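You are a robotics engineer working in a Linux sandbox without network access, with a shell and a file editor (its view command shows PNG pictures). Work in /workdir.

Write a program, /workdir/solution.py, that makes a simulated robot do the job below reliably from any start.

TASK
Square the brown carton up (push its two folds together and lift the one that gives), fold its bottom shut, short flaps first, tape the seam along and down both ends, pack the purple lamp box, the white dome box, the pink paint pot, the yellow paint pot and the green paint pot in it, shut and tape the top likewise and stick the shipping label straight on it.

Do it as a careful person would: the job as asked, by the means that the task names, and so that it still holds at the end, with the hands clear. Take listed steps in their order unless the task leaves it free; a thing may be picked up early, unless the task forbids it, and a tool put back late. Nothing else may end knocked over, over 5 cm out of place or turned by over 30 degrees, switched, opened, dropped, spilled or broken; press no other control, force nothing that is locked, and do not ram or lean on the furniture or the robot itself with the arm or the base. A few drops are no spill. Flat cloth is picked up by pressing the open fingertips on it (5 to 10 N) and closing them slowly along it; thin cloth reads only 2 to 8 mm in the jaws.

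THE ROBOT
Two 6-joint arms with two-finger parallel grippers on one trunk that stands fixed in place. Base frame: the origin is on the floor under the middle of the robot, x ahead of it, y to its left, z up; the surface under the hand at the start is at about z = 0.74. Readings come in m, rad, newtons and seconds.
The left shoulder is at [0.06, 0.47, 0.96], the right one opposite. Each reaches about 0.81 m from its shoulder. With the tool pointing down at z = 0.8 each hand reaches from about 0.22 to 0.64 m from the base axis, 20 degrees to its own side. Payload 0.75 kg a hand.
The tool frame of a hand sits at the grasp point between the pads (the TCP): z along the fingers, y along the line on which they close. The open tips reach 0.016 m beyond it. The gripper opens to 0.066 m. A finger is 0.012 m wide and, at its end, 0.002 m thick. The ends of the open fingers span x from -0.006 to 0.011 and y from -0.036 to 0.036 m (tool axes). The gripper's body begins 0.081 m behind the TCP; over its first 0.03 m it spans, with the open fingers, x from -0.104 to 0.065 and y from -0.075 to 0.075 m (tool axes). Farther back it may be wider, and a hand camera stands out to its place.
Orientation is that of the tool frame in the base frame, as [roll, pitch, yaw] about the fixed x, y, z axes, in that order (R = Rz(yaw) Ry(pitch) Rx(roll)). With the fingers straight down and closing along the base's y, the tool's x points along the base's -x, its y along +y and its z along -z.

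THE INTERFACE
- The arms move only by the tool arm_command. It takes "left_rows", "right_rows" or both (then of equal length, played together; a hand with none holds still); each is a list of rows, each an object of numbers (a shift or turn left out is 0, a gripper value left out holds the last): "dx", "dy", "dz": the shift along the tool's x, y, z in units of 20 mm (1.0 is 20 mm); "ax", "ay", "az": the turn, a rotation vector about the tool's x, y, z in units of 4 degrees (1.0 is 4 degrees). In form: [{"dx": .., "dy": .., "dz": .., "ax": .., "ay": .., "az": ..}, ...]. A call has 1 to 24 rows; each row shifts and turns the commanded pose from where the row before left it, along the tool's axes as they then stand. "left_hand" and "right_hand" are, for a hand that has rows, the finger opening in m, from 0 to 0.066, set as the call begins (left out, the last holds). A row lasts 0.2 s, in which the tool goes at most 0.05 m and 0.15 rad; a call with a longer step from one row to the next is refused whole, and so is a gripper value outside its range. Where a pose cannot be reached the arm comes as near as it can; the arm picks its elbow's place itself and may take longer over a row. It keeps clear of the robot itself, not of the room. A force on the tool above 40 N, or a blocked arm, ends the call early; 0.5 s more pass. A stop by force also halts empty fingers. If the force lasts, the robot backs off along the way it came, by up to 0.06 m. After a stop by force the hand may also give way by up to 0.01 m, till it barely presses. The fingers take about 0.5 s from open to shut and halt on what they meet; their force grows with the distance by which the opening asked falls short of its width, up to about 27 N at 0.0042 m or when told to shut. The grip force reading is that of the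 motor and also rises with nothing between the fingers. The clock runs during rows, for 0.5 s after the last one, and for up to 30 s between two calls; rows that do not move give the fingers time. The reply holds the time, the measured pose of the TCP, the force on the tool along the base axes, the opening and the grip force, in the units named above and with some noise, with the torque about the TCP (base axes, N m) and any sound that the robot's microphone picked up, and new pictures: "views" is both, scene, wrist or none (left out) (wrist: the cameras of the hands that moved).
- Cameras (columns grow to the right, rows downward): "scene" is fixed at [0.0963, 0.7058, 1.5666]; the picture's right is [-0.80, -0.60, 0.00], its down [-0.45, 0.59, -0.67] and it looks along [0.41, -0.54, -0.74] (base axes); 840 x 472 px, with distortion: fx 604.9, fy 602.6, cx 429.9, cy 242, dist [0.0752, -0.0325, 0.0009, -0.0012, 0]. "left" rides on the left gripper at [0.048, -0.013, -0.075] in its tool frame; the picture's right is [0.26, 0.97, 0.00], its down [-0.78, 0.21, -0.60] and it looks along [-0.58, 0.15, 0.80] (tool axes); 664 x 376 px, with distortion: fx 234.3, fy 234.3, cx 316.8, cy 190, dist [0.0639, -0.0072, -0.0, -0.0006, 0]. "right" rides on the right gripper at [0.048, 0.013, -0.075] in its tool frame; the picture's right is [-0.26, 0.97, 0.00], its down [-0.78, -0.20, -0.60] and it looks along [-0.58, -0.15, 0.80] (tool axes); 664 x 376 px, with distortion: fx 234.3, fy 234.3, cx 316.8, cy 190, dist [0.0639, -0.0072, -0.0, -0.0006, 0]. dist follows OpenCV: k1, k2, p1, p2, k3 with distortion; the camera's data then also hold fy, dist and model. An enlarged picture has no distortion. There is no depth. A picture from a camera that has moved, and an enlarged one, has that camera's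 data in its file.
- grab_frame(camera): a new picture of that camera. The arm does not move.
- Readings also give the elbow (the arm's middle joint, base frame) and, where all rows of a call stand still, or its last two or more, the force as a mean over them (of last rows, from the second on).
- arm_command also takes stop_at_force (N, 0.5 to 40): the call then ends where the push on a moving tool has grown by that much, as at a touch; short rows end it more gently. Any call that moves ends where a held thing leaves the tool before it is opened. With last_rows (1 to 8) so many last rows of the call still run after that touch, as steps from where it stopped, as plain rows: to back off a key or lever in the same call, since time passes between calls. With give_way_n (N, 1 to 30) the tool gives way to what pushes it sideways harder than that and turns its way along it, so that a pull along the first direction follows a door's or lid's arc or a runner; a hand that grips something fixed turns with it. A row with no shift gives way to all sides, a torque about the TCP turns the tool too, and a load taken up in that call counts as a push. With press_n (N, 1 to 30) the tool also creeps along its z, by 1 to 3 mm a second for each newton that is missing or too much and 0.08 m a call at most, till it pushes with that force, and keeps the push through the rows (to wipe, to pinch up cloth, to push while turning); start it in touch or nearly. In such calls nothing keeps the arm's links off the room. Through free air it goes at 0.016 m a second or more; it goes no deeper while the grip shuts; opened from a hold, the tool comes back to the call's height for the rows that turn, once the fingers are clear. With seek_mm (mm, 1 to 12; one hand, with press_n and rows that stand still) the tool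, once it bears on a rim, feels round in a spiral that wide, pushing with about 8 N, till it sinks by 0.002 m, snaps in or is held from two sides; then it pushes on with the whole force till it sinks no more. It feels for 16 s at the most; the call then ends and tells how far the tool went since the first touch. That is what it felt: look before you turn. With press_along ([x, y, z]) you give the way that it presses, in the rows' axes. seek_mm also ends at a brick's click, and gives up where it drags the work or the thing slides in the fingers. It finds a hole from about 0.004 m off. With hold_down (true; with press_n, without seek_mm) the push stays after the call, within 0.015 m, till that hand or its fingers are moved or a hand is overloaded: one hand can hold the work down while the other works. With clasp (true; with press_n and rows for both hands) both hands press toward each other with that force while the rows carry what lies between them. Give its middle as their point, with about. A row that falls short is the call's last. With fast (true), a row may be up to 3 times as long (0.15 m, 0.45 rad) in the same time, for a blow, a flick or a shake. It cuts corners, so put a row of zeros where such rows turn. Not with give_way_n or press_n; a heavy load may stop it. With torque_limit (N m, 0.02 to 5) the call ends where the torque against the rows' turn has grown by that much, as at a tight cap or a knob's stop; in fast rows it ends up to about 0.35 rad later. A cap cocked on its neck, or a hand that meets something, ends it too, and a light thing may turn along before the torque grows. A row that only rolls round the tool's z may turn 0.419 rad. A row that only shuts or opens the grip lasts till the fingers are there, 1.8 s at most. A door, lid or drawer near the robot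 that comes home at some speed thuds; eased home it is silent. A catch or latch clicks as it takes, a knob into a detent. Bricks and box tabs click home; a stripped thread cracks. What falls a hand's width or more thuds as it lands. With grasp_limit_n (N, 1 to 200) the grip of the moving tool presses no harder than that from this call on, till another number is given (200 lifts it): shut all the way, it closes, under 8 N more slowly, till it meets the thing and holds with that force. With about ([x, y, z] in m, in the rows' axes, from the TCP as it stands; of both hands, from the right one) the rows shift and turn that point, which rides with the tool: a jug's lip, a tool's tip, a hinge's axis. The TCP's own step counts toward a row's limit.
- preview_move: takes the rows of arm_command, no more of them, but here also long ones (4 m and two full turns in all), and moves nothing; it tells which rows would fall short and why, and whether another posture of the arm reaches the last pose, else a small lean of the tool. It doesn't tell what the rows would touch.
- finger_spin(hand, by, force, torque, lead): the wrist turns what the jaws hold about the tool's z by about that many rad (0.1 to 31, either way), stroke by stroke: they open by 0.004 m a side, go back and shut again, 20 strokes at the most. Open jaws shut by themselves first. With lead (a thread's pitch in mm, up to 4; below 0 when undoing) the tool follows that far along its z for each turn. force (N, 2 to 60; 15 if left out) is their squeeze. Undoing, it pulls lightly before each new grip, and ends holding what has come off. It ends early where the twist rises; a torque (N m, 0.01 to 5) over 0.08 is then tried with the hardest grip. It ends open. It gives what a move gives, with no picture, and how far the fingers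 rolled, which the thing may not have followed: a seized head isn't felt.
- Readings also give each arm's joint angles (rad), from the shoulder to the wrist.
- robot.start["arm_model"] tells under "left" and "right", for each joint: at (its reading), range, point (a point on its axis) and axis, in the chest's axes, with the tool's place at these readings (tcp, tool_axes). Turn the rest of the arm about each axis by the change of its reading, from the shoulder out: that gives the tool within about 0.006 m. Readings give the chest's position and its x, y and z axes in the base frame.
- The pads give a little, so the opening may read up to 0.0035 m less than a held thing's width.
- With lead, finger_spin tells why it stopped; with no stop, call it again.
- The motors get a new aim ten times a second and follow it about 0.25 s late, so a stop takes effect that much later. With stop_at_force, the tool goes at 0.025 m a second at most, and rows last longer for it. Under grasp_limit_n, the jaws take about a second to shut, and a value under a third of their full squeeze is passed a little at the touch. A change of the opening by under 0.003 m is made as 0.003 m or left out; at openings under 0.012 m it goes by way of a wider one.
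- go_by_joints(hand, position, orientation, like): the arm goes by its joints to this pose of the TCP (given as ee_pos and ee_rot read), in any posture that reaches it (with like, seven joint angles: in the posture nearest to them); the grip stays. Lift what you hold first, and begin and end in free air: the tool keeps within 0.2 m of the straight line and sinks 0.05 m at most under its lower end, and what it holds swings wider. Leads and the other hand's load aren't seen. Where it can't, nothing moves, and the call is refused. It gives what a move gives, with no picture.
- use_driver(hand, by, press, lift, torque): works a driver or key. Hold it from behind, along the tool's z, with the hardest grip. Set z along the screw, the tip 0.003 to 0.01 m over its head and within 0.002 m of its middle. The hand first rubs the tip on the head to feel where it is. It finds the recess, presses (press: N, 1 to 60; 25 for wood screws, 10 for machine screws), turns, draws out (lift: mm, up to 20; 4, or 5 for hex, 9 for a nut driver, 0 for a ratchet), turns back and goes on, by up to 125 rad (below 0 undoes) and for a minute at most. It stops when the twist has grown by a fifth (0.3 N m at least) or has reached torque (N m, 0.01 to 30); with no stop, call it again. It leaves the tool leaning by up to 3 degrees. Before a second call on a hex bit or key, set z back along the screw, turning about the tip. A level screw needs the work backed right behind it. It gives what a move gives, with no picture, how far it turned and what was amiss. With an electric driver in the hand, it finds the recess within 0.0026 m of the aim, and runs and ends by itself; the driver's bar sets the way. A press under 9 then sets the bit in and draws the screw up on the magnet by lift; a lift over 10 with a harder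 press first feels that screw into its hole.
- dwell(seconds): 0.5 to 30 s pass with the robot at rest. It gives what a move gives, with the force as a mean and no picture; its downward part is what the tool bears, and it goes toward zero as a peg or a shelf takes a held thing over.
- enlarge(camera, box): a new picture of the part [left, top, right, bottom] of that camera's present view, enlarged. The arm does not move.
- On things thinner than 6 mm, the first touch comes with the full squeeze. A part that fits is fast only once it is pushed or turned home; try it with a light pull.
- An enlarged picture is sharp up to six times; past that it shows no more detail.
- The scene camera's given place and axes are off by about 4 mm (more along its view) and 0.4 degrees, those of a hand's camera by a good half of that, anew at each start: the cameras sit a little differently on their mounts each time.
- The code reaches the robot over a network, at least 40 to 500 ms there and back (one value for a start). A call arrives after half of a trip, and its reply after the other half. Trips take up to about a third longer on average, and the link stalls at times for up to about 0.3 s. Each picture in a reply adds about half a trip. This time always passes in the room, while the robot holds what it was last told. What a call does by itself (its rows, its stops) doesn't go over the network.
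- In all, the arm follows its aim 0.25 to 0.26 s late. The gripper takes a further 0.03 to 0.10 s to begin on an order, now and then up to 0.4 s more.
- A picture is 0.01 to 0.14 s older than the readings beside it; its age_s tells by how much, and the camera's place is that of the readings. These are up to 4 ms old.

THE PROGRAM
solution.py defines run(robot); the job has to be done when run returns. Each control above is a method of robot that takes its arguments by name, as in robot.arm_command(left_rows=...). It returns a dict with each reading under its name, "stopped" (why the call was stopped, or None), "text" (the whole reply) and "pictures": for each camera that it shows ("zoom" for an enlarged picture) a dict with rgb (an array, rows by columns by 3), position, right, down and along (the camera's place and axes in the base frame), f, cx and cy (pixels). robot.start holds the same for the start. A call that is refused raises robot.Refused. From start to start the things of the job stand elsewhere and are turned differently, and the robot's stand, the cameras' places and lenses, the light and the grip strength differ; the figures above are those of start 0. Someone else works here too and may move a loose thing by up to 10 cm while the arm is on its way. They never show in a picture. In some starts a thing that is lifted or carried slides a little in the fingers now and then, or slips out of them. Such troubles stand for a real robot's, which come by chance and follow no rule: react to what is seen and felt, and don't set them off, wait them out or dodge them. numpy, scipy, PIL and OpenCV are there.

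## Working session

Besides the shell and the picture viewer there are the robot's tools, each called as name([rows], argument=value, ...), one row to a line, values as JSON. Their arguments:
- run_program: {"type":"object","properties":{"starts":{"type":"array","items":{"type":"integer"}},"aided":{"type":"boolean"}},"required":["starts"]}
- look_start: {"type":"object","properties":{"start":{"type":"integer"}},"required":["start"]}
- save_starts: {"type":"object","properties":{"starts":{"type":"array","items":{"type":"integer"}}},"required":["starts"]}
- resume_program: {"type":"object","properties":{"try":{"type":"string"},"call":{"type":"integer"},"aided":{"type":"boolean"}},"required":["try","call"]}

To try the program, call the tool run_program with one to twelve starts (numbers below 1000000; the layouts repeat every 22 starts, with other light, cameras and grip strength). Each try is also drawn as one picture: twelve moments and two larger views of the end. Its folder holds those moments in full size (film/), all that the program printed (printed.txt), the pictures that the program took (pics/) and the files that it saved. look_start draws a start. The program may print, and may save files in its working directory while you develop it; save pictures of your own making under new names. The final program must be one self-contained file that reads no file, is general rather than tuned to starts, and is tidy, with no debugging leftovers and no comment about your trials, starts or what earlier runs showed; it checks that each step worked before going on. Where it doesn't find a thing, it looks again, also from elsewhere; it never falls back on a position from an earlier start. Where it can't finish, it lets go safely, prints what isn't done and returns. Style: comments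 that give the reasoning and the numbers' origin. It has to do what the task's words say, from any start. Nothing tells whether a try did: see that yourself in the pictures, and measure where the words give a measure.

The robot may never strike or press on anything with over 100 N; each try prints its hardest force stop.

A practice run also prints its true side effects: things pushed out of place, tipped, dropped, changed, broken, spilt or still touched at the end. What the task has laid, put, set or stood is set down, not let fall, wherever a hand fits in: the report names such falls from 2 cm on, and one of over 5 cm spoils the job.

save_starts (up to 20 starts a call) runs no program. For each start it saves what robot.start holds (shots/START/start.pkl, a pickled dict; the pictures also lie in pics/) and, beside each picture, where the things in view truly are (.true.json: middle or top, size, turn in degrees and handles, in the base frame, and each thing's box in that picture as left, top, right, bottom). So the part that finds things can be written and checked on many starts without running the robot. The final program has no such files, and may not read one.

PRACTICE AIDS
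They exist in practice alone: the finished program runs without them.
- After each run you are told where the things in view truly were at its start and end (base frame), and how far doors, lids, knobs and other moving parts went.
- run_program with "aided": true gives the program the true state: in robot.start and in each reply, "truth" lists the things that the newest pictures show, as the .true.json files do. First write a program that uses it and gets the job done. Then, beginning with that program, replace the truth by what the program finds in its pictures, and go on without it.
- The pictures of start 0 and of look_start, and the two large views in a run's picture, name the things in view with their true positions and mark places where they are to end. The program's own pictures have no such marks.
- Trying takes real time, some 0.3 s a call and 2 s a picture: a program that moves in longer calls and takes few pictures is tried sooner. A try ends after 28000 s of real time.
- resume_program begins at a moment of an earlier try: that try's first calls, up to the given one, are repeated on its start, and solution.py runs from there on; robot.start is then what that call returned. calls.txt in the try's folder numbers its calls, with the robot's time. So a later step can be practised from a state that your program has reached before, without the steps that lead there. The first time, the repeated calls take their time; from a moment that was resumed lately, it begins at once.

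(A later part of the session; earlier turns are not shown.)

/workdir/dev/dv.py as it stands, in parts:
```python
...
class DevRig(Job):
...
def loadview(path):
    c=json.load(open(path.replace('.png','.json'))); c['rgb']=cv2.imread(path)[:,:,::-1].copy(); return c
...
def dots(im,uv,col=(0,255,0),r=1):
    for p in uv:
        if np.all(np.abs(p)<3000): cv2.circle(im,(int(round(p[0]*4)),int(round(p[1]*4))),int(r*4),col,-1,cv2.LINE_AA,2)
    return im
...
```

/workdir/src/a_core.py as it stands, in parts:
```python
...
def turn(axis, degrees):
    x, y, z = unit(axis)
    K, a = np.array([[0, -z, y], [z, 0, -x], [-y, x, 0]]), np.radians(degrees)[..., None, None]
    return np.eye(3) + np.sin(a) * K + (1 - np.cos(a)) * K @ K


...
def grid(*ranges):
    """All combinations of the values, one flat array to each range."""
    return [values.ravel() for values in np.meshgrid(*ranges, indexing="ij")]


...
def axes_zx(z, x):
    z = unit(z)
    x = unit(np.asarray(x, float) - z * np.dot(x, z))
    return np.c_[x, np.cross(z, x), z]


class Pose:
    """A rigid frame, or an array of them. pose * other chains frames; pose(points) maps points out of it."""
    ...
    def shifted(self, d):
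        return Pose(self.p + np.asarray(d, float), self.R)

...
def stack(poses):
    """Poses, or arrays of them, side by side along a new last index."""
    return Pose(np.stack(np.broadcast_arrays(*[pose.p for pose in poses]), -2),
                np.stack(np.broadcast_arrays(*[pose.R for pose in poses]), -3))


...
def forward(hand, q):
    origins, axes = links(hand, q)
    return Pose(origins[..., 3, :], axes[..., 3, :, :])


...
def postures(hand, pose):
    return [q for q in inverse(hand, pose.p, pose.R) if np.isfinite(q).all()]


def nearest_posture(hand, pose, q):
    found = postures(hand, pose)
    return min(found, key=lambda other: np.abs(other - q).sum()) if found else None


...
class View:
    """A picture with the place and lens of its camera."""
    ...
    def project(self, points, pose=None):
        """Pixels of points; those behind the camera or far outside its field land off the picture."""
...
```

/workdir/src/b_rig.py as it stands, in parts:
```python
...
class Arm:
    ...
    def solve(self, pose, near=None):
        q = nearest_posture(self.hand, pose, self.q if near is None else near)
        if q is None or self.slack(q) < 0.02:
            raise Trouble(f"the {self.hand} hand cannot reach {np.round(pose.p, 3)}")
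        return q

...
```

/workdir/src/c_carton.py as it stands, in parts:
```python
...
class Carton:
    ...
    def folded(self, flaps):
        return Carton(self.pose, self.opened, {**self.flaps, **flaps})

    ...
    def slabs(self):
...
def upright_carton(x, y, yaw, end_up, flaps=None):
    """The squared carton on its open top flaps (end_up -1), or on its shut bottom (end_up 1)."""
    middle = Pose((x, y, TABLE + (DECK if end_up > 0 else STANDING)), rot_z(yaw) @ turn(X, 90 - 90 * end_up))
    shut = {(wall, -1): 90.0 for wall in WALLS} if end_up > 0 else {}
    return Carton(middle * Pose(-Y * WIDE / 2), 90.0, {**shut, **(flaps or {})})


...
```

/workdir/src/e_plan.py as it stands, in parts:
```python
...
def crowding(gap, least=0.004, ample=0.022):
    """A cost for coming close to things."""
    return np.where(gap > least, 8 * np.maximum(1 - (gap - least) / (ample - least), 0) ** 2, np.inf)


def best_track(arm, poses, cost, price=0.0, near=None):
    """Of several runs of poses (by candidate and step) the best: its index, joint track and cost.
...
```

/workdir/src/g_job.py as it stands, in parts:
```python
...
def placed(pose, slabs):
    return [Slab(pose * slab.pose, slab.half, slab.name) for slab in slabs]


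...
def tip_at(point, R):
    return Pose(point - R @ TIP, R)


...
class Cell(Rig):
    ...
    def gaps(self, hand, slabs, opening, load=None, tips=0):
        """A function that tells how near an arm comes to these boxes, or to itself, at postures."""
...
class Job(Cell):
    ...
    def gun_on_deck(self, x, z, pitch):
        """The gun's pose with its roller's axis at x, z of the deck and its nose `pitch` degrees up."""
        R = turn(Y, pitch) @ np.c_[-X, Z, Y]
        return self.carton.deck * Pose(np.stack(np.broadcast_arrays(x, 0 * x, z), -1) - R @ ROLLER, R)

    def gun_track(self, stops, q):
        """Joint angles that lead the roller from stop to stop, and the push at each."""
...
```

```bash
cd /workdir; cat > /tmp/a.py <<'E'
import sys; sys.path.insert(0,'/workdir/dev')
from dv import *
g=pickle.load(open('/workdir/runs/058_start11/taped.pkl','rb'))
f=sorted(glob.glob('/workdir/runs/058_start11/pics/*left.png'))[-1]
v=View(loadview(f)); arm=g['arms']['left']; D=g['carton'].deck
q=arm.solve(Pose((0.27,0.16,0.97),axes_zx((0.35,-0.4,-0.85),(0,-1,0))),arm.q)
it=Pose((0.048,-0.013,-0.075),Rotation.from_matrix(np.c_[[0.26,0.97,0],[-0.78,0.21,-0.6],[-0.58,0.15,0.8]]).as_matrix())
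rd=nearest_posture('left',v.given*it.inv(),q); v.pose=forward('left',rd+arm.offset)*it*arm.mount
im=cv2.resize(v.rgb,None,fx=3,fy=3,interpolation=cv2.INTER_CUBIC)
for z in np.arange(0,-0.101,-0.01): dots(im,3*v.project(D(np.array([[0.124,y,z] for y in (-0.087,-0.024,0.024,0.087)]))),(0,255,0),1.5)
cv2.imwrite('/workdir/v/m1.png',np.clip(im[:420,350:1400,::-1]*1.6,0,255).astype(np.uint8))
E
python3 /tmp/a.py; cat dev/station.py | head -60
```

```text
import sys; sys.path.insert(0,'/workdir/dev')
from dv import *
DOWN=axes_zy(-Z,Y); TIP=vec(0.0045,0,0.016)
def leanings(most=60,step=10,spin=15):
    a,b,c=grid(np.arange(-most,most+1,step),np.arange(-most,most+1,step),np.arange(0,360,spin))
    k=np.hypot(a,b)<=most; a,b,c=a[k],b[k],c[k]
    return from_rotvec(np.radians(np.c_[a,b,0*a]))@turn(Z,c)@DOWN
def touching(point,push,R,opening=0.0):
    back=0.0055*np.abs(R[...,0]@push)+(opening/2+0.002)*np.abs(R[...,1]@push)
    return Pose(point-back[...,None]*push-R@TIP,R)
LEAN=leanings()
def flap_stages(hand,carton,wall,other,angles,r,wallside):
    end=carton.end_up; st=[]
    for a in angles:
        c=carton.folded({(wall,end):a,(other,end):a}); f,_=c.flap(wall,end); push=f.R[:,1]
        R=carton.deck.R@LEAN; R=R[R[...,2]@push>0.35]
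        P=touching(f((0,-BOARD/2,r)),push,R)
        sl=c.slabs(); own=Shape.of([s for s in sl if s.name in((wall,end),(wall,0))])
        o=carton.wall(wall)[0].R[:,1]
        mid=Slab(Pose(carton.deck.p+o*0.49+Z*0.2,axes_zy(Z,o)),(0.5,0.5,0.5))
        rest=Shape.of([s for s in sl if s.name not in((wall,end),(wall,0))]+ROOM+[mid])
        def cost(q,own=own,rest=rest):
            return crowding(Shape.arm(hand,q,0).gaps(rest,0.025))+crowding(Shape.arm(hand,q,0,tips=2).gaps(own,0.01),-0.0025,0.003)/4
        st.append((P,0.5*(1-R[...,2]@push),cost))
    return st
ROLLER=vec(0.140,-0.054,0)
GUN=[block((-153,-22),(-29,-6),(-22,18)),block((-17,91),(-28,46),(-29,29)),block((0,74),(-45,63),(-29,29)),block((-40,95),(-47,20),(-29,-25)),block((80,122),(-56,20),(-29,27))]
NOSE=[block((116,152),(-66,-27),(-29,27))]
def gunpose(D,x,z,phi):
    f=np.radians(phi); Xg=vec(-np.cos(f),0,np.sin(f)); R=np.c_[Xg,np.cross(Y,Xg),Y]
    return D*Pose(vec(x,0,z)-R@ROLLER,R)
PASS=np.array([(-0.15,-0.045,-120),(-0.136,-0.045,-120),(-0.136,-0.005,-115),(-0.128,0.011,-105),(-0.06,0.012,-88),(0,0.012,-78),(0.06,0.012,-68),(0.128,0.011,-50),(0.136,-0.005,-32),(0.136,-0.045,-28),(0.14,-0.045,-65)])
PASS=np.array([np.interp(np.arange(0,10.1,0.5),np.arange(11),c) for c in PASS.T]).T
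def gungrips():
    t,f=grid([-35,-25,-15,0,15],[0,180])
    R=turn(Y,t)@DOWN@turn(Z,f)
    return Pose(vec(-0.032,-0.017,-0.015)-R@TIP,R),t,f
def evaluate(x,y,yaw,end,verbose=False):
    C=upright_carton(x,y,np.radians(yaw),end); out={}; L,Rr=Arm('left'),Arm('right')
    far,near=('back','front') if end<0 else ('front','back')
    def att(k,f):
        try: r=f(); out[k]=round(float(r[-1]),1); return r
        except Trouble as e: out[k]='X'
    A=(-5,20,45,70,90,110,125,140,152)
    t=att('sL',lambda:best_chain(L,flap_stages('left',C,'left','right',A,0.05,1)))
    t=att('sR',lambda:best_chain(Rr,flap_stages('right',C,'right','left',A,0.05,1)))
    if verbose and t: print(np.round(t[0],2)); print(np.round(forward('right',t[0]).R[...,2]@C.deck.R,2))
    C=C.folded({('left',end):90,('right',end):90}); A=(-5,20,45,70,92)
    att('lL',lambda:best_chain(L,flap_stages('left',C,far,near,A,0.06,1)))
    att('lR',lambda:best_chain(Rr,flap_stages('right',C,near,far,A,0.06,1)))
    C=C.folded({('front',end):90,('back',end):90}); D=C.deck; box=Shape.of(C.slabs()+ROOM)
    H,tt,ff=gungrips(); G=stack([gunpose(D,*p) for p in PASS])
    best=None
    for i in range(len(tt)):
        load=[Slab(H[i].inv()*s.pose,s.half) for s in GUN[:3]]
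        try:
            r=best_track(Rr,(G*H[i])[None],lambda q,k:crowding(Shape.arm('right',q,0.022,load).gaps(box))+10*np.maximum(1.15-q[:,2],0)**2)
            if verbose: print(tt[i],ff[i],r[2],r[1][:,2].min())
            if best is None or r[2]<best[0]: best=(r[2],i,r[1])
        except Trouble: pass
```

View /workdir/v/m1.png

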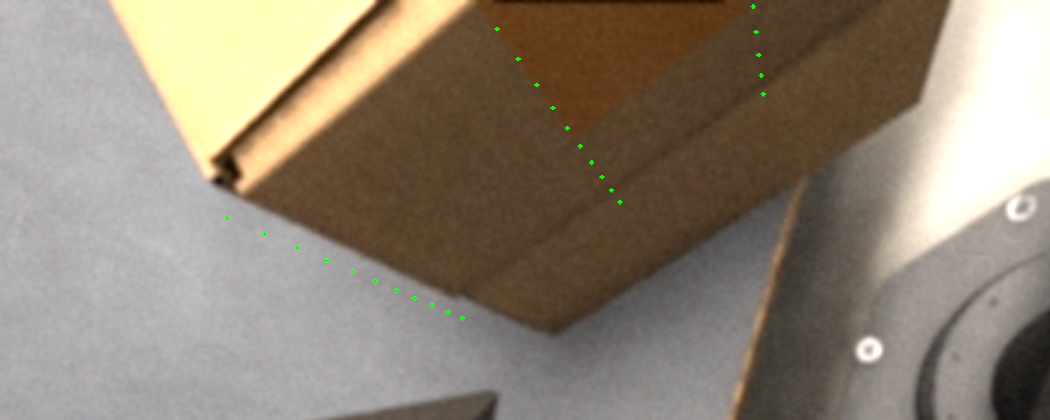

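```bash
cd /workdir
cat > dev/station2.py <<'E'
import sys; sys.path.insert(0,'/workdir/dev')
from dv import *
os.chdir('/tmp/dry')
class R: start={}
g=DevRig(R(),'/workdir/runs/058_start11/lying.pkl'); g.things={}
for a in g.arms.values(): a.offset*=0
def tape(C,pn):
    g.carton=C.folded({(w,C.end_up):90 for w in WALLS})
    stops=[(-0.158,-0.026,-157,0,0),(-0.136,-0.007,-157,0,0),(-0.124,0.02,-130,0,0),(-0.105,0.012,-105,0,0),(-0.03,0.012,-90,0,0),(0.112,0.012,-64,0,0),(0.143,0.006,-38,0,0),(0.144,-0.01,pn,0,0),(0.136,-0.04,pn,0,0),(0.136,-0.04,-48,0,0)]
    try:
        q0=min(postures('right',g.gun_on_deck(np.array(-0.158),-0.026,-157)*GUN_GRIP),key=lambda q:abs(q[3]))
        q,_=g.gun_track(stops,q0)
    except (Trouble,ValueError): return 'X'
    gap=g.gaps('right',ROOM[1:],0.022,placed(g.gun_held,GUN))(q)
    return f'{gap.min()*1000:3.0f}/{q[:,2].min():.2f}'
def pack(C,hand,x,y,yaws,w=0.054):
    C=C.folded({('front',1):-45,('back',1):-45}); floor=C.deck*Pose(-Z*0.098); gaps=g.gaps(hand,C.slabs(),w)
    yaw,lean,roll=grid(yaws,np.arange(-30,31,5),[0,180])
    P=floor*tip_at(vec(x,y,0.025),turn(Z,yaw+roll)@turn(Y,lean)@DOWN)
    try: return round(best_track(g.arms[hand],stack([P,P.shifted(Z*0.06)]),lambda q,k:crowding(gaps(q)))[2],1)
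    except Trouble: return 'X'
if __name__=='__main__':
  for yaw in (115,123,132,140):
    for x in (0.35,0.37,0.39,0.41):
      for y in (-0.03,0.0,0.03):
        C=upright_carton(x,y,np.radians(yaw),1); Y3=np.arange(55,126,10)
        print(yaw,x,y,'tape',tape(C,-22),tape(C,-29),'L',*[pack(C,'left',a,b,Y3) for a,b in((0.024,0.006),(-0.024,-0.022),(0.024,-0.05))],'R',pack(C,'right',-0.024,0.048,[90],0.058),pack(C,'right',-0.03,0,[90],0.044))
E
python3 dev/station2.py
```

```text
115 0.35 -0.03 tape X X L 1.0 0.7 0.6 R 0.4 2.0
115 0.35 0.0 tape X X L 0.7 0.3 0.2 R 0.7 2.0
115 0.35 0.03 tape X X L 0.6 0.0 0.0 R 1.6 2.1
115 0.37 -0.03 tape X X L 1.1 1.0 0.8 R 0.5 2.0
115 0.37 0.0 tape X X L 0.8 0.4 0.3 R 1.0 2.1
115 0.37 0.03 tape X X L 0.7 0.1 0.1 R 3.8 2.2
115 0.39 -0.03 tape X X L 1.4 1.4 1.2 R 0.7 2.0
115 0.39 0.0 tape X X L 0.9 0.6 0.5 R 1.5 2.1
115 0.39 0.03 tape X X L 0.7 0.2 0.1 R 4.4 2.4
115 0.41 -0.03 tape X X L 1.8 2.0 1.9 R 1.1 2.1
115 0.41 0.0 tape X X L 1.1 0.8 0.7 R 3.8 2.2
115 0.41 0.03 tape X X L 0.8 0.4 0.2 R X 2.7
123 0.35 -0.03 tape X X L 1.0 0.9 0.6 R 0.9 2.0
123 0.35 0.0 tape X X L 0.7 0.4 0.2 R 0.8 2.0
123 0.35 0.03 tape X X L 0.6 0.1 0.0 R 1.8 2.1
123 0.37 -0.03 tape X X L 1.1 1.2 0.9 R 1.1 2.0
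123 0.37 0.0 tape X X L 0.8 0.5 0.3 R 1.2 2.1
123 0.37 0.03 tape X X L 0.7 0.1 0.1 R 3.9 2.2
123 0.39 -0.03 tape X X L 1.4 1.6 1.4 R 1.2 2.0
123 0.39 0.0 tape X X L 0.9 0.7 0.5 R 1.8 2.1
123 0.39 0.03 tape X X L 0.7 0.3 0.2 R 4.7 2.4
123 0.41 -0.03 tape X X L 1.8 4.4 2.6 R 1.4 2.1
123 0.41 0.0 tape X X L 1.1 1.0 0.8 R 3.9 2.2
123 0.41 0.03 tape X X L 0.8 0.4 0.3 R X 2.7
132 0.35 -0.03 tape   3/0.91   8/1.02 L 0.9 1.0 0.7 R 3.4 2.0
132 0.35 0.0 tape X   8/0.72 L 0.7 0.4 0.3 R 1.7 2.0
132 0.35 0.03 tape X X L 0.6 0.1 0.1 R 3.9 2.2
132 0.37 -0.03 tape   3/0.93  24/1.04 L 1.1 1.4 1.1 R 3.4 2.0
132 0.37 0.0 tape X  24/0.75 L 0.8 0.6 0.4 R 1.9 2.1
132 0.37 0.03 tape X X L 0.7 0.2 0.1 R 4.1 2.3
132 0.39 -0.03 tape   3/0.94  24/1.05 L 1.4 2.0 1.5 R 3.5 2.0
132 0.39 0.0 tape   3/0.59  24/0.76 L 0.9 0.8 0.6 R 3.9 2.1
132 0.39 0.03 tape X X L 0.7 0.4 0.2 R 4.9 2.5
132 0.41 -0.03 tape   3/0.95  24/1.05 L 1.7 8.8 2.8 R 3.7 2.1
132 0.41 0.0 tape   3/0.61  24/0.77 L 1.1 1.2 0.9 R 4.3 2.3
132 0.41 0.03 tape X X L 0.8 0.5 0.3 R X 2.8
140 0.35 -0.03 tape  -9/1.28  -3/1.36 L 0.9 1.2 0.8 R 3.4 2.0
140 0.35 0.0 tape  -9/1.08  -3/1.16 L 0.7 0.5 0.3 R 3.5 2.1
140 0.35 0.03 tape  -9/0.81  -3/0.93 L 0.6 0.1 0.1 R 4.0 2.2
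140 0.37 -0.03 tape   3/1.30  13/1.37 L 1.1 1.7 1.2 R 3.4 2.0
140 0.37 0.0 tape   3/1.10  13/1.18 L 0.7 0.7 0.4 R 3.7 2.1
140 0.37 0.03 tape   3/0.84  13/0.95 L 0.7 0.2 0.2 R 4.4 2.3
140 0.39 -0.03 tape   3/1.32  24/1.36 L 1.4 X 1.7 R 3.5 2.1
140 0.39 0.0 tape   3/1.12  24/1.19 L 0.9 1.0 0.7 R 4.0 2.2
140 0.39 0.03 tape   3/0.86  24/0.96 L 0.7 0.4 0.2 R 5.1 2.6
140 0.41 -0.03 tape   3/1.23  24/1.23 L 1.7 X 3.0 R 3.7 2.1
140 0.41 0.0 tape   3/1.13  24/1.20 L 1.1 1.4 1.0 R 4.4 2.3
140 0.41 0.03 tape   3/0.88  24/0.97 L 0.8 0.6 0.4 R X 2.9
```

```bash
cd /workdir && ls && wc -l src/*.py dev/*.py
```

```text
dev
pics
runs
shots
solution.py
src
st
start0
v
   258 src/a_core.py
   215 src/b_rig.py
   119 src/c_carton.py
   130 src/d_calib.py
   183 src/e_plan.py
   329 src/g_job.py
    57 dev/an1.py
    46 dev/an2.py
    12 dev/an3.py
    20 dev/an4.py
    14 dev/dry.py
   154 dev/dv.py
    49 dev/e_flaps.py
    25 dev/e_gun.py
    32 dev/e_stand.py
    17 dev/give.py
    29 dev/lay.py
    68 dev/lib0.py
    12 dev/mont.py
    94 dev/mot.py
    83 dev/station.py
    27 dev/station2.py
  1973 total
```

```bash
cd /workdir && cat src/a_core.py src/b_rig.py
```

```text
import numpy as np
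import cv2
from scipy.ndimage import gaussian_filter, map_coordinates
from scipy.optimize import least_squares
from scipy.spatial.distance import cdist
from scipy.spatial.transform import Rotation

X, Y, Z = np.eye(3)
TABLE = 0.74                      # height of the table top, from the job's description
HANDS = ("left", "right")


class Trouble(Exception):
    """A step did not work and could not be put right."""


# ---------------------------------------------------------------- geometry

def vec(*v):
    return np.array(v, float)


def unit(v):
    v = np.asarray(v, float)
    return v / np.linalg.norm(v)


def turn(axis, degrees):
    x, y, z = unit(axis)
    K, a = np.array([[0, -z, y], [z, 0, -x], [-y, x, 0]]), np.radians(degrees)[..., None, None]
    return np.eye(3) + np.sin(a) * K + (1 - np.cos(a)) * K @ K


def apply(R, v):
    return (R @ np.asarray(v, float)[..., None])[..., 0]


def grid(*ranges):
    """All combinations of the values, one flat array to each range."""
    return [values.ravel() for values in np.meshgrid(*ranges, indexing="ij")]


def rotvec(R):
    return Rotation.from_matrix(R).as_rotvec()


def from_rotvec(v):
    return Rotation.from_rotvec(v).as_matrix()


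def rot_about(i, j, a):
    """The turn of axis i toward axis j by a (rad), for one angle or an array of them."""
    R = np.zeros(np.shape(a) + (3, 3))
    R[..., 3 - i - j, 3 - i - j] = 1
    R[..., i, i] = R[..., j, j] = np.cos(a)
    R[..., j, i] = np.sin(a)
    R[..., i, j] = -R[..., j, i]
    return R


def rot_z(a):
    return rot_about(0, 1, a)


def rot_y(a):
    return rot_about(2, 0, a)


def axes_zy(z, y):
    """Tool axes with the fingers along z, closing as nearly along y as that allows."""
    z = unit(z)
    y = unit(np.asarray(y, float) - z * np.dot(y, z))
    return np.c_[np.cross(y, z), y, z]


def axes_zx(z, x):
    z = unit(z)
    x = unit(np.asarray(x, float) - z * np.dot(x, z))
    return np.c_[x, np.cross(z, x), z]


class Pose:
    """A rigid frame, or an array of them. pose * other chains frames; pose(points) maps points out of it."""

    def __init__(self, p=(0, 0, 0), R=None):
        self.p = np.array(p, float)
        self.R = np.eye(3) if R is None else np.array(R, float)
        if self.p.shape != self.R.shape[:-1]:
            shape = np.broadcast_shapes(self.p.shape, self.R.shape[:-1])
            self.p, self.R = np.broadcast_to(self.p, shape), np.broadcast_to(self.R, shape + (3,))

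    def __mul__(self, other):
        return Pose(self(other.p), self.R @ other.R)

    def __call__(self, points):
        return apply(self.R, points) + self.p

    def __getitem__(self, index):
        return Pose(self.p[index], self.R[index])

    def inv(self):
        back = np.swapaxes(self.R, -1, -2)
        return Pose(-apply(back, self.p), back)

    def shifted(self, d):
        return Pose(self.p + np.asarray(d, float), self.R)

    def turned(self, axis, degrees, about=None):
        Q = turn(axis, degrees)
        c = self.p if about is None else np.asarray(about, float)
        return Pose(c + apply(Q, self.p - c), Q @ self.R)

    def toward(self, other, t):
        return Pose(self.p + (other.p - self.p) * t,
                    self.R @ from_rotvec(rotvec(self.R.T @ other.R) * t))

    def gap(self, other):
        """Distance (m) and angle (degrees) to another pose."""
        return (np.linalg.norm(other.p - self.p),
                np.degrees(np.linalg.norm(rotvec(self.R.T @ other.R))))


def stack(poses):
    """Poses, or arrays of them, side by side along a new last index."""
    return Pose(np.stack(np.broadcast_arrays(*[pose.p for pose in poses]), -2),
                np.stack(np.broadcast_arrays(*[pose.R for pose in poses]), -3))


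# -------------------------------------------------------------- kinematics
# Link lengths and joint ranges are those of robot.start["arm_model"] with all joints at zero.
# The third of its seven joints is fixed, so six are kept here.

SHOULDER = {"left": vec(0.06, 0.47, 0.96), "right": vec(0.06, -0.47, 0.96)}
SENSE = {"left": -1, "right": 1}          # the left arm's waist and rolls count the other way
UPPER_ARM, FOREARM, WRIST_TO_TCP = vec(0.0595, 0, 0.3), 0.3, 0.1998
JOINT_MIN = vec(-3.054, -1.815, 0.035, -3.054, -1.833, -3.054)
JOINT_MAX = vec(3.054, 1.222, 3.107, 3.054, 2.199, 3.054)


def links(hand, q):
    """Origins and axes of upper arm, forearm, wrist and tool, for one set of angles or many."""
    s, q = SENSE[hand], np.asarray(q, float)
    upper = rot_z(s * q[..., 0]) @ rot_y(q[..., 1])
    elbow = SHOULDER[hand] + upper @ UPPER_ARM
    fore = upper @ rot_y(q[..., 2])
    wrist = elbow + fore[..., 2] * FOREARM
    rolled = fore @ rot_z(s * q[..., 3])
    R = rolled @ rot_y(q[..., 4]) @ rot_z(s * q[..., 5])
    origins = np.stack([SHOULDER[hand] + 0 * elbow, elbow, wrist, wrist + R[..., 2] * WRIST_TO_TCP], -2)
    return origins, np.stack([upper, fore, rolled, R], -3)


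def chain(hand, q):
    """The tool's pose, the joints' axes and a point on each."""
    s, (origins, (upper, fore, rolled, R)) = SENSE[hand], links(hand, q)
    axes = np.array([s * Z, upper[:, 1], upper[:, 1], s * fore[:, 2], rolled[:, 1], s * R[:, 2]])
    return Pose(origins[3], R), axes, origins[[0, 0, 1, 2, 2, 2]]


def forward(hand, q):
    origins, axes = links(hand, q)
    return Pose(origins[..., 3, :], axes[..., 3, :, :])


def inverse(hand, p, R):
    """The two elbow-up joint sets (wrist bent one way or the other) for poses; NaN if too far."""
    s = SENSE[hand]
    w = p - R[..., 2] * WRIST_TO_TCP - SHOULDER[hand]
    upper, kink = np.linalg.norm(UPPER_ARM), np.arctan2(UPPER_ARM[0], UPPER_ARM[2])
    c = ((w * w).sum(-1) - upper ** 2 - FOREARM ** 2) / (2 * upper * FOREARM)
    bend, waist = np.arccos(np.where(np.abs(c) <= 1, c, np.nan)), np.arctan2(w[..., 1], w[..., 0])
    lean = (np.arctan2(np.hypot(w[..., 0], w[..., 1]), w[..., 2])
            - np.arctan2(FOREARM * np.sin(bend), upper + FOREARM * np.cos(bend)))
    M = np.swapaxes(rot_z(waist) @ rot_y(lean + bend), -1, -2) @ R
    return np.array([np.stack([s * waist, lean - kink, bend + kink, s * np.arctan2(k * M[..., 1, 2], k * M[..., 0, 2]),
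                               k * np.arccos(np.clip(M[..., 2, 2], -1, 1)),
                               s * np.arctan2(k * M[..., 2, 1], -k * M[..., 2, 0])], -1) for k in (1, -1)])


def postures(hand, pose):
    return [q for q in inverse(hand, pose.p, pose.R) if np.isfinite(q).all()]


def nearest_posture(hand, pose, q):
    found = postures(hand, pose)
    return min(found, key=lambda other: np.abs(other - q).sum()) if found else None


def force_torque(hand, q, force, point):
    """The torque on each joint of a force that acts at a point given in the tool's frame."""
    pose, axes, points = chain(hand, q)
    return (axes * np.cross(pose(point) - points, force)).sum(1)


def gravity_torque(hand, q):
    """Weight's torque on each joint, with rough link masses for an arm of this size."""
    pose, axes, points = chain(hand, q)
    shoulder, elbow, wrist = points[1], points[2], points[3]
    masses = ((1, 0.79, shoulder + (elbow - shoulder) * 0.68), (2, 0.73, elbow + (wrist - elbow) * 0.62),
              (4, 0.67, wrist + pose.R[:, 2] * 0.082))
    torque = np.zeros(6)
    for last, mass, at in masses:
        arm = np.cross(at - points[:last + 1], -9.81 * mass * Z)
        torque[:last + 1] += (axes[:last + 1] * arm).sum(1)
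    return torque


# ----------------------------------------------------------------- cameras

class View:
    """A picture with the place and lens of its camera."""

    def __init__(self, picture, pose=None):
        self.picture = picture
        self.rgb = np.asarray(picture["rgb"])
        self.given = Pose(picture["position"], Rotation.from_matrix(
            np.c_[picture["right"], picture["down"], picture["along"]]).as_matrix())
        self.pose = pose or self.given
        self.focal = vec(picture["f"], picture.get("fy", picture["f"]))
        self.centre = vec(picture["cx"], picture["cy"])
        self.dist = np.array(picture.get("dist", np.zeros(5)), float)
        self.size = vec(self.rgb.shape[1], self.rgb.shape[0])

    def project(self, points, pose=None):
        """Pixels of points; those behind the camera or far outside its field land off the picture."""
        pose = pose or self.pose
        v = (np.atleast_2d(points) - pose.p) @ pose.R
        depth = np.maximum(v[:, 2], 1e-6)
        x, y = np.clip(v[:, 0] / depth, -2, 2), np.clip(v[:, 1] / depth, -2, 2)
        k1, k2, p1, p2, k3 = self.dist
        r2 = np.minimum(x * x + y * y, 4.0)
        g = 1 + r2 * (k1 + r2 * (k2 + r2 * k3))
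        uv = np.c_[x * g + 2 * p1 * x * y + p2 * (r2 + 2 * x * x),
                   y * g + p1 * (r2 + 2 * y * y) + 2 * p2 * x * y] * self.focal + self.centre
        uv[v[:, 2] < 0.005] = -1000
        return uv

    def rays(self, pixels):
        K = np.array([[self.focal[0], 0, self.centre[0]], [0, self.focal[1], self.centre[1]], [0, 0, 1]])
        flat = cv2.undistortPoints(np.asarray(pixels, float).reshape(-1, 1, 2), K, self.dist).reshape(-1, 2)
        d = np.c_[flat, np.ones(len(flat))] @ self.pose.R.T
        return d / np.linalg.norm(d, axis=1, keepdims=True)

    def at_height(self, pixels, z):
        d = self.rays(pixels)
        return self.pose.p + d * ((z - self.pose.p[2]) / d[:, 2])[:, None]

    def inside(self, uv, border=0):
        return ((uv >= border) & (uv <= self.size - 1 - border)).all(-1)

    def sample(self, image, uv):
        return map_coordinates(image, [uv[..., 1], uv[..., 0]], order=1, cval=np.nan)

    def plan(self, image, z, x_range, y_range, cell):
        """The image laid out on the level plane z: rows run along x, columns along y."""
        xs, ys = np.arange(*x_range, cell), np.arange(*y_range, cell)
        uv = self.project(np.stack(grid(xs, ys, [z]), -1)).reshape(len(xs), len(ys), 2).astype(np.float32)
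        return cv2.remap(image, uv[..., 0], uv[..., 1], cv2.INTER_LINEAR), self.inside(uv)


# ------------------------------------------------------------------ motion

# A moving joint trails its aim by its friction, and sags under its load; both were measured from
# the readings of slow moves (degrees, and degrees per N m of weight's torque).
FRICTION = np.radians(vec(0.20, 0.65, 0.35, 0.20, 0.27, 0.20))
FRICTION_BY_LOAD = np.radians(vec(0, 0.075, 0.03, 0, 0, 0))
SAG = np.radians(vec(0, 0.21, 0.07, 0.3, 0.3, 0))
GIVE = np.radians(vec(0.3, 0.21, 0.09, 0.3, 0.3, 4.5))       # how far a joint yields to 1 N m from outside
OPEN = 0.066
TIP = vec(0.0045, 0, 0.016)       # midway between the fingertips, in the tool's frame
DOWN = axes_zy(-Z, Y)


class Arm:
    """One arm. Poses and joint angles here are the true ones: the readings plus `offset`."""

    def __init__(self, hand):
        self.hand = hand
        self.offset = np.zeros(6)     # true joint angles less their readings
        self.mount = Pose()           # the hand camera's true place, in its given frame
        self.q = None                 # joint angles last aimed at
        self.drive = np.zeros(6)      # which way each joint was last driven, from -1 to 1
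        self.trim = np.zeros(6)       # further lead, learnt from the readings while settling
        self.sent = None              # the pose that the robot holds as its command
        self.width = OPEN
        self.load = []                # what it carries, as boxes in the tool's frame
        self.weight = (0.0, TIP)      # the weight of that (N), and where it acts

    @property
    def aim(self):
        return forward(self.hand, self.q)

    def slack(self, q):
        """How far (rad) the joints are from their stops; a straight elbow counts as a stop."""
        read = q - self.offset
        return min(np.min(read - JOINT_MIN), np.min(JOINT_MAX - read), read[2] - 0.25)

    def solve(self, pose, near=None):
        q = nearest_posture(self.hand, pose, self.q if near is None else near)
        if q is None or self.slack(q) < 0.02:
            raise Trouble(f"the {self.hand} hand cannot reach {np.round(pose.p, 3)}")
        return q

    def pressing(self, q, force, point=TIP):
        """The angles to aim at so that, held at q by what it touches, the tool exerts this force."""
        return q + GIVE * force_torque(self.hand, q, force, point)

    def command(self, q):
        """The pose to command so that the arm comes to the joint angles q."""
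        # A joint's lead swings over within a tenth of a degree of travel the other way.
        self.drive = np.clip(self.drive + (q - self.q) / np.radians(0.1), -1, 1)
        self.q = q
        own, carried = gravity_torque(self.hand, q), force_torque(self.hand, q, -Z * self.weight[0], self.weight[1])
        lead = self.drive * (FRICTION + FRICTION_BY_LOAD * np.abs(own + carried)) - SAG * own - GIVE * carried + self.trim
        read = np.clip(q - self.offset + lead, JOINT_MIN + 0.005, JOINT_MAX - 0.005)
        read[2] = max(read[2], 0.21)
        return forward(self.hand, read)

    def row(self, q):
        """The row of arm_command that leads on to q (its units are 20 mm and 4 degrees)."""
        target = self.command(q)
        # A swing of the lead can overrun a row's limit (50 mm, 8.6 degrees); the next row makes it up.
        excess = max(np.array(self.sent.gap(target)) / (0.049, 8.4))
        if excess > 1:
            target = self.sent.toward(target, 1 / excess)
        step, self.sent = self.sent.inv() * target, target
        values = np.r_[step.p / 0.02, np.degrees(rotvec(step.R)) / 4]
        return dict(zip(("dx", "dy", "dz", "ax", "ay", "az"), map(float, values)))


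class Rig:
    """Both arms and the cameras, with the errors of their readings taken out."""

    def __init__(self, robot):
        self.robot = robot
        self.arms = {hand: Arm(hand) for hand in HANDS}
        self.left, self.right = self.arms["left"], self.arms["right"]
        self.scene_fix = Pose()       # the scene camera's true place, in its given frame
        self.reply = robot.start
        self.heard = ""               # the sounds since this was last emptied
        for arm in self.arms.values():
            arm.q = self.joints(arm.hand)
            arm.width = self.reply[arm.hand + "_width"]

    def call(self, name, **arguments):
        reply = getattr(self.robot, name)(**arguments)
        if "left_ee_pos" in reply:
            self.reply = reply
        self.heard += "".join(line for line in reply.get("text", "").splitlines() if line.startswith("heard"))
        return reply

    def read_joints(self, hand):
        pose = Pose(self.reply[hand + "_ee_pos"],
                    Rotation.from_euler("xyz", self.reply[hand + "_ee_rot"]).as_matrix())
        return np.array(self.reply[hand + "_joint angles"], float)[[0, 1, 3, 4, 5, 6]]

    def joints(self, hand):
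        return self.read_joints(hand) + self.arms[hand].offset

    def at(self, hand):
        """Where the tool truly is."""
        return forward(hand, self.joints(hand))

    def opening(self, hand):
        return self.reply[hand + "_width"]

    def jump(self, hand, q):
        """Go by joints. This also makes the robot's command known exactly, which rows never do."""
        arm = self.arms[hand]
        target = arm.command(q)
        like = np.insert(q - arm.offset, 2, 0.0)
        self.call("go_by_joints", hand=hand, position=target.p.tolist(), like=like.tolist(),
                  orientation=Rotation.from_matrix(target.R).as_euler("xyz").tolist())
        arm.sent = target

    def play(self, tracks, widths=None, **options):
        """Run lists of joint angles, one entry to a row of 0.2 s, for one hand or both."""
        count = len(next(iter(tracks.values())))
        size = int(np.ceil(count / np.ceil(count / 24)))
        for first in range(0, count, size):
            arguments = dict(options)
            for hand, track in tracks.items():
                arm = self.arms[hand]
                arguments[hand + "_rows"] = [arm.row(q) for q in track[first:first + size]]
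                if widths and widths.get(hand) is not None:
                    arm.width = arguments[hand + "_hand"] = float(widths[hand])
            if first + size < count:
                arguments.pop("views", None)
            reply = self.call("arm_command", **arguments)
            if reply["stopped"]:
                self.after_stop(tracks, reply)
        return reply

    def after_stop(self, hands, reply):
        for hand in hands:
            arm = self.arms[hand]
            arm.q, arm.sent = self.joints(hand), forward(hand, self.read_joints(hand))
        raise Trouble(f"a move was stopped ({reply['stopped']})")

    def move(self, left=None, right=None, speed=0.15, spin=35, hold=0, widths=None, by_joints=False, **options):
        """Take the hands through poses, in step with each other, easing in and out.

        speed is in m/s and spin in degrees/s. Between poses the tool goes straight, or with
        by_joints the joints do; then joint angles may be given in place of poses."""
        ways = {hand: way if isinstance(way, list) else [way]
                for hand, way in zip(HANDS, (left, right)) if way is not None}
        legs = max([len(way) for way in ways.values()], default=1)
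        for hand in widths or {}:
            ways.setdefault(hand, [self.arms[hand].q])
        fine = {hand: self.trace(hand, way + way[-1:] * (legs - len(way)), by_joints) for hand, way in ways.items()}
        # The time for each fine step is set by whichever hand, or joint, needs longest for it.
        steps = np.full(len(next(iter(fine.values()))) - 1, 1e-6)
        for hand, track in fine.items():
            poses = [forward(hand, q) for q in track]
            gaps = np.array([a.gap(b) for a, b in zip(poses, poses[1:])])
            swing = np.degrees(np.abs(np.diff(track, axis=0)).max(1))
            steps = np.max([steps, gaps[:, 0] / speed, gaps[:, 1] / spin, swing / (1.5 * spin)], axis=0)
        clock = np.r_[0, np.cumsum(steps)]
        rows = int(np.ceil(clock[-1] / 0.2 + 1.2))
        pace = np.ones(rows)
        pace[[0, -1]] = 0.4           # an abrupt start or stop makes the soft joints overshoot
        times = np.r_[np.cumsum(pace) / pace.sum(), np.ones(hold)] * clock[-1]
        tracks = {hand: list(np.array([np.interp(times, clock, joint) for joint in track.T]).T)
                  for hand, track in fine.items()}
        return self.play(tracks, widths, **options)

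    def trace(self, hand, way, by_joints, pieces=16):
        """Joint angles in fine steps along a way, from the present aim on."""
        arm = self.arms[hand]
        track = [arm.q]
        for goal in way:
            begin = track[-1]
            shares = np.arange(1, pieces + 1) / pieces
            if by_joints or not isinstance(goal, Pose):
                end = arm.solve(goal, begin) if isinstance(goal, Pose) else goal
                track += [begin + (end - begin) * t for t in shares]
                continue
            for t in shares:
                track.append(arm.solve(forward(hand, begin).toward(goal, t), track[-1]))
                if np.abs(track[-1] - track[-2]).max() > 1.2:
                    raise Trouble(f"the {hand} wrist would have to flip on its way")
        return np.array(track)

    def grip(self, hand, width, **options):
        self.play({hand: [self.arms[hand].q] * 3}, {hand: width}, **options)
        return self.opening(hand)

    def hand_view(self, hand, picture):
        """A hand camera's picture with the camera's true place."""
        view = View(picture)
        view.hand, view.read, view.opening = hand, self.read_joints(hand), self.opening(hand)
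        view.in_tool = forward(hand, view.read).inv() * view.given
        arm = self.arms[hand]
        view.pose = forward(hand, view.read + arm.offset) * view.in_tool * arm.mount
        return view

    def look(self, camera, around=None):
        """A new picture; with points `around`, one enlarged to just hold them."""
        if around is None:
            picture = self.call("grab_frame", camera=camera)["pictures"][camera]
        else:
            whole = self.view_of(camera, self.robot.start["pictures"][camera])
            uv = whole.project(around)
            low, high = np.maximum(uv.min(0), 0), np.minimum(uv.max(0), whole.size - 1)
            picture = self.call("enlarge", camera=camera, box=[int(v) for v in (*low, *high)])["pictures"]["zoom"]
        return self.view_of(camera, picture)

    def view_of(self, camera, picture):
        if camera != "scene":
            return self.hand_view(camera, picture)
        view = View(picture)
        view.hand, view.pose = None, view.given * self.scene_fix
        return view
```

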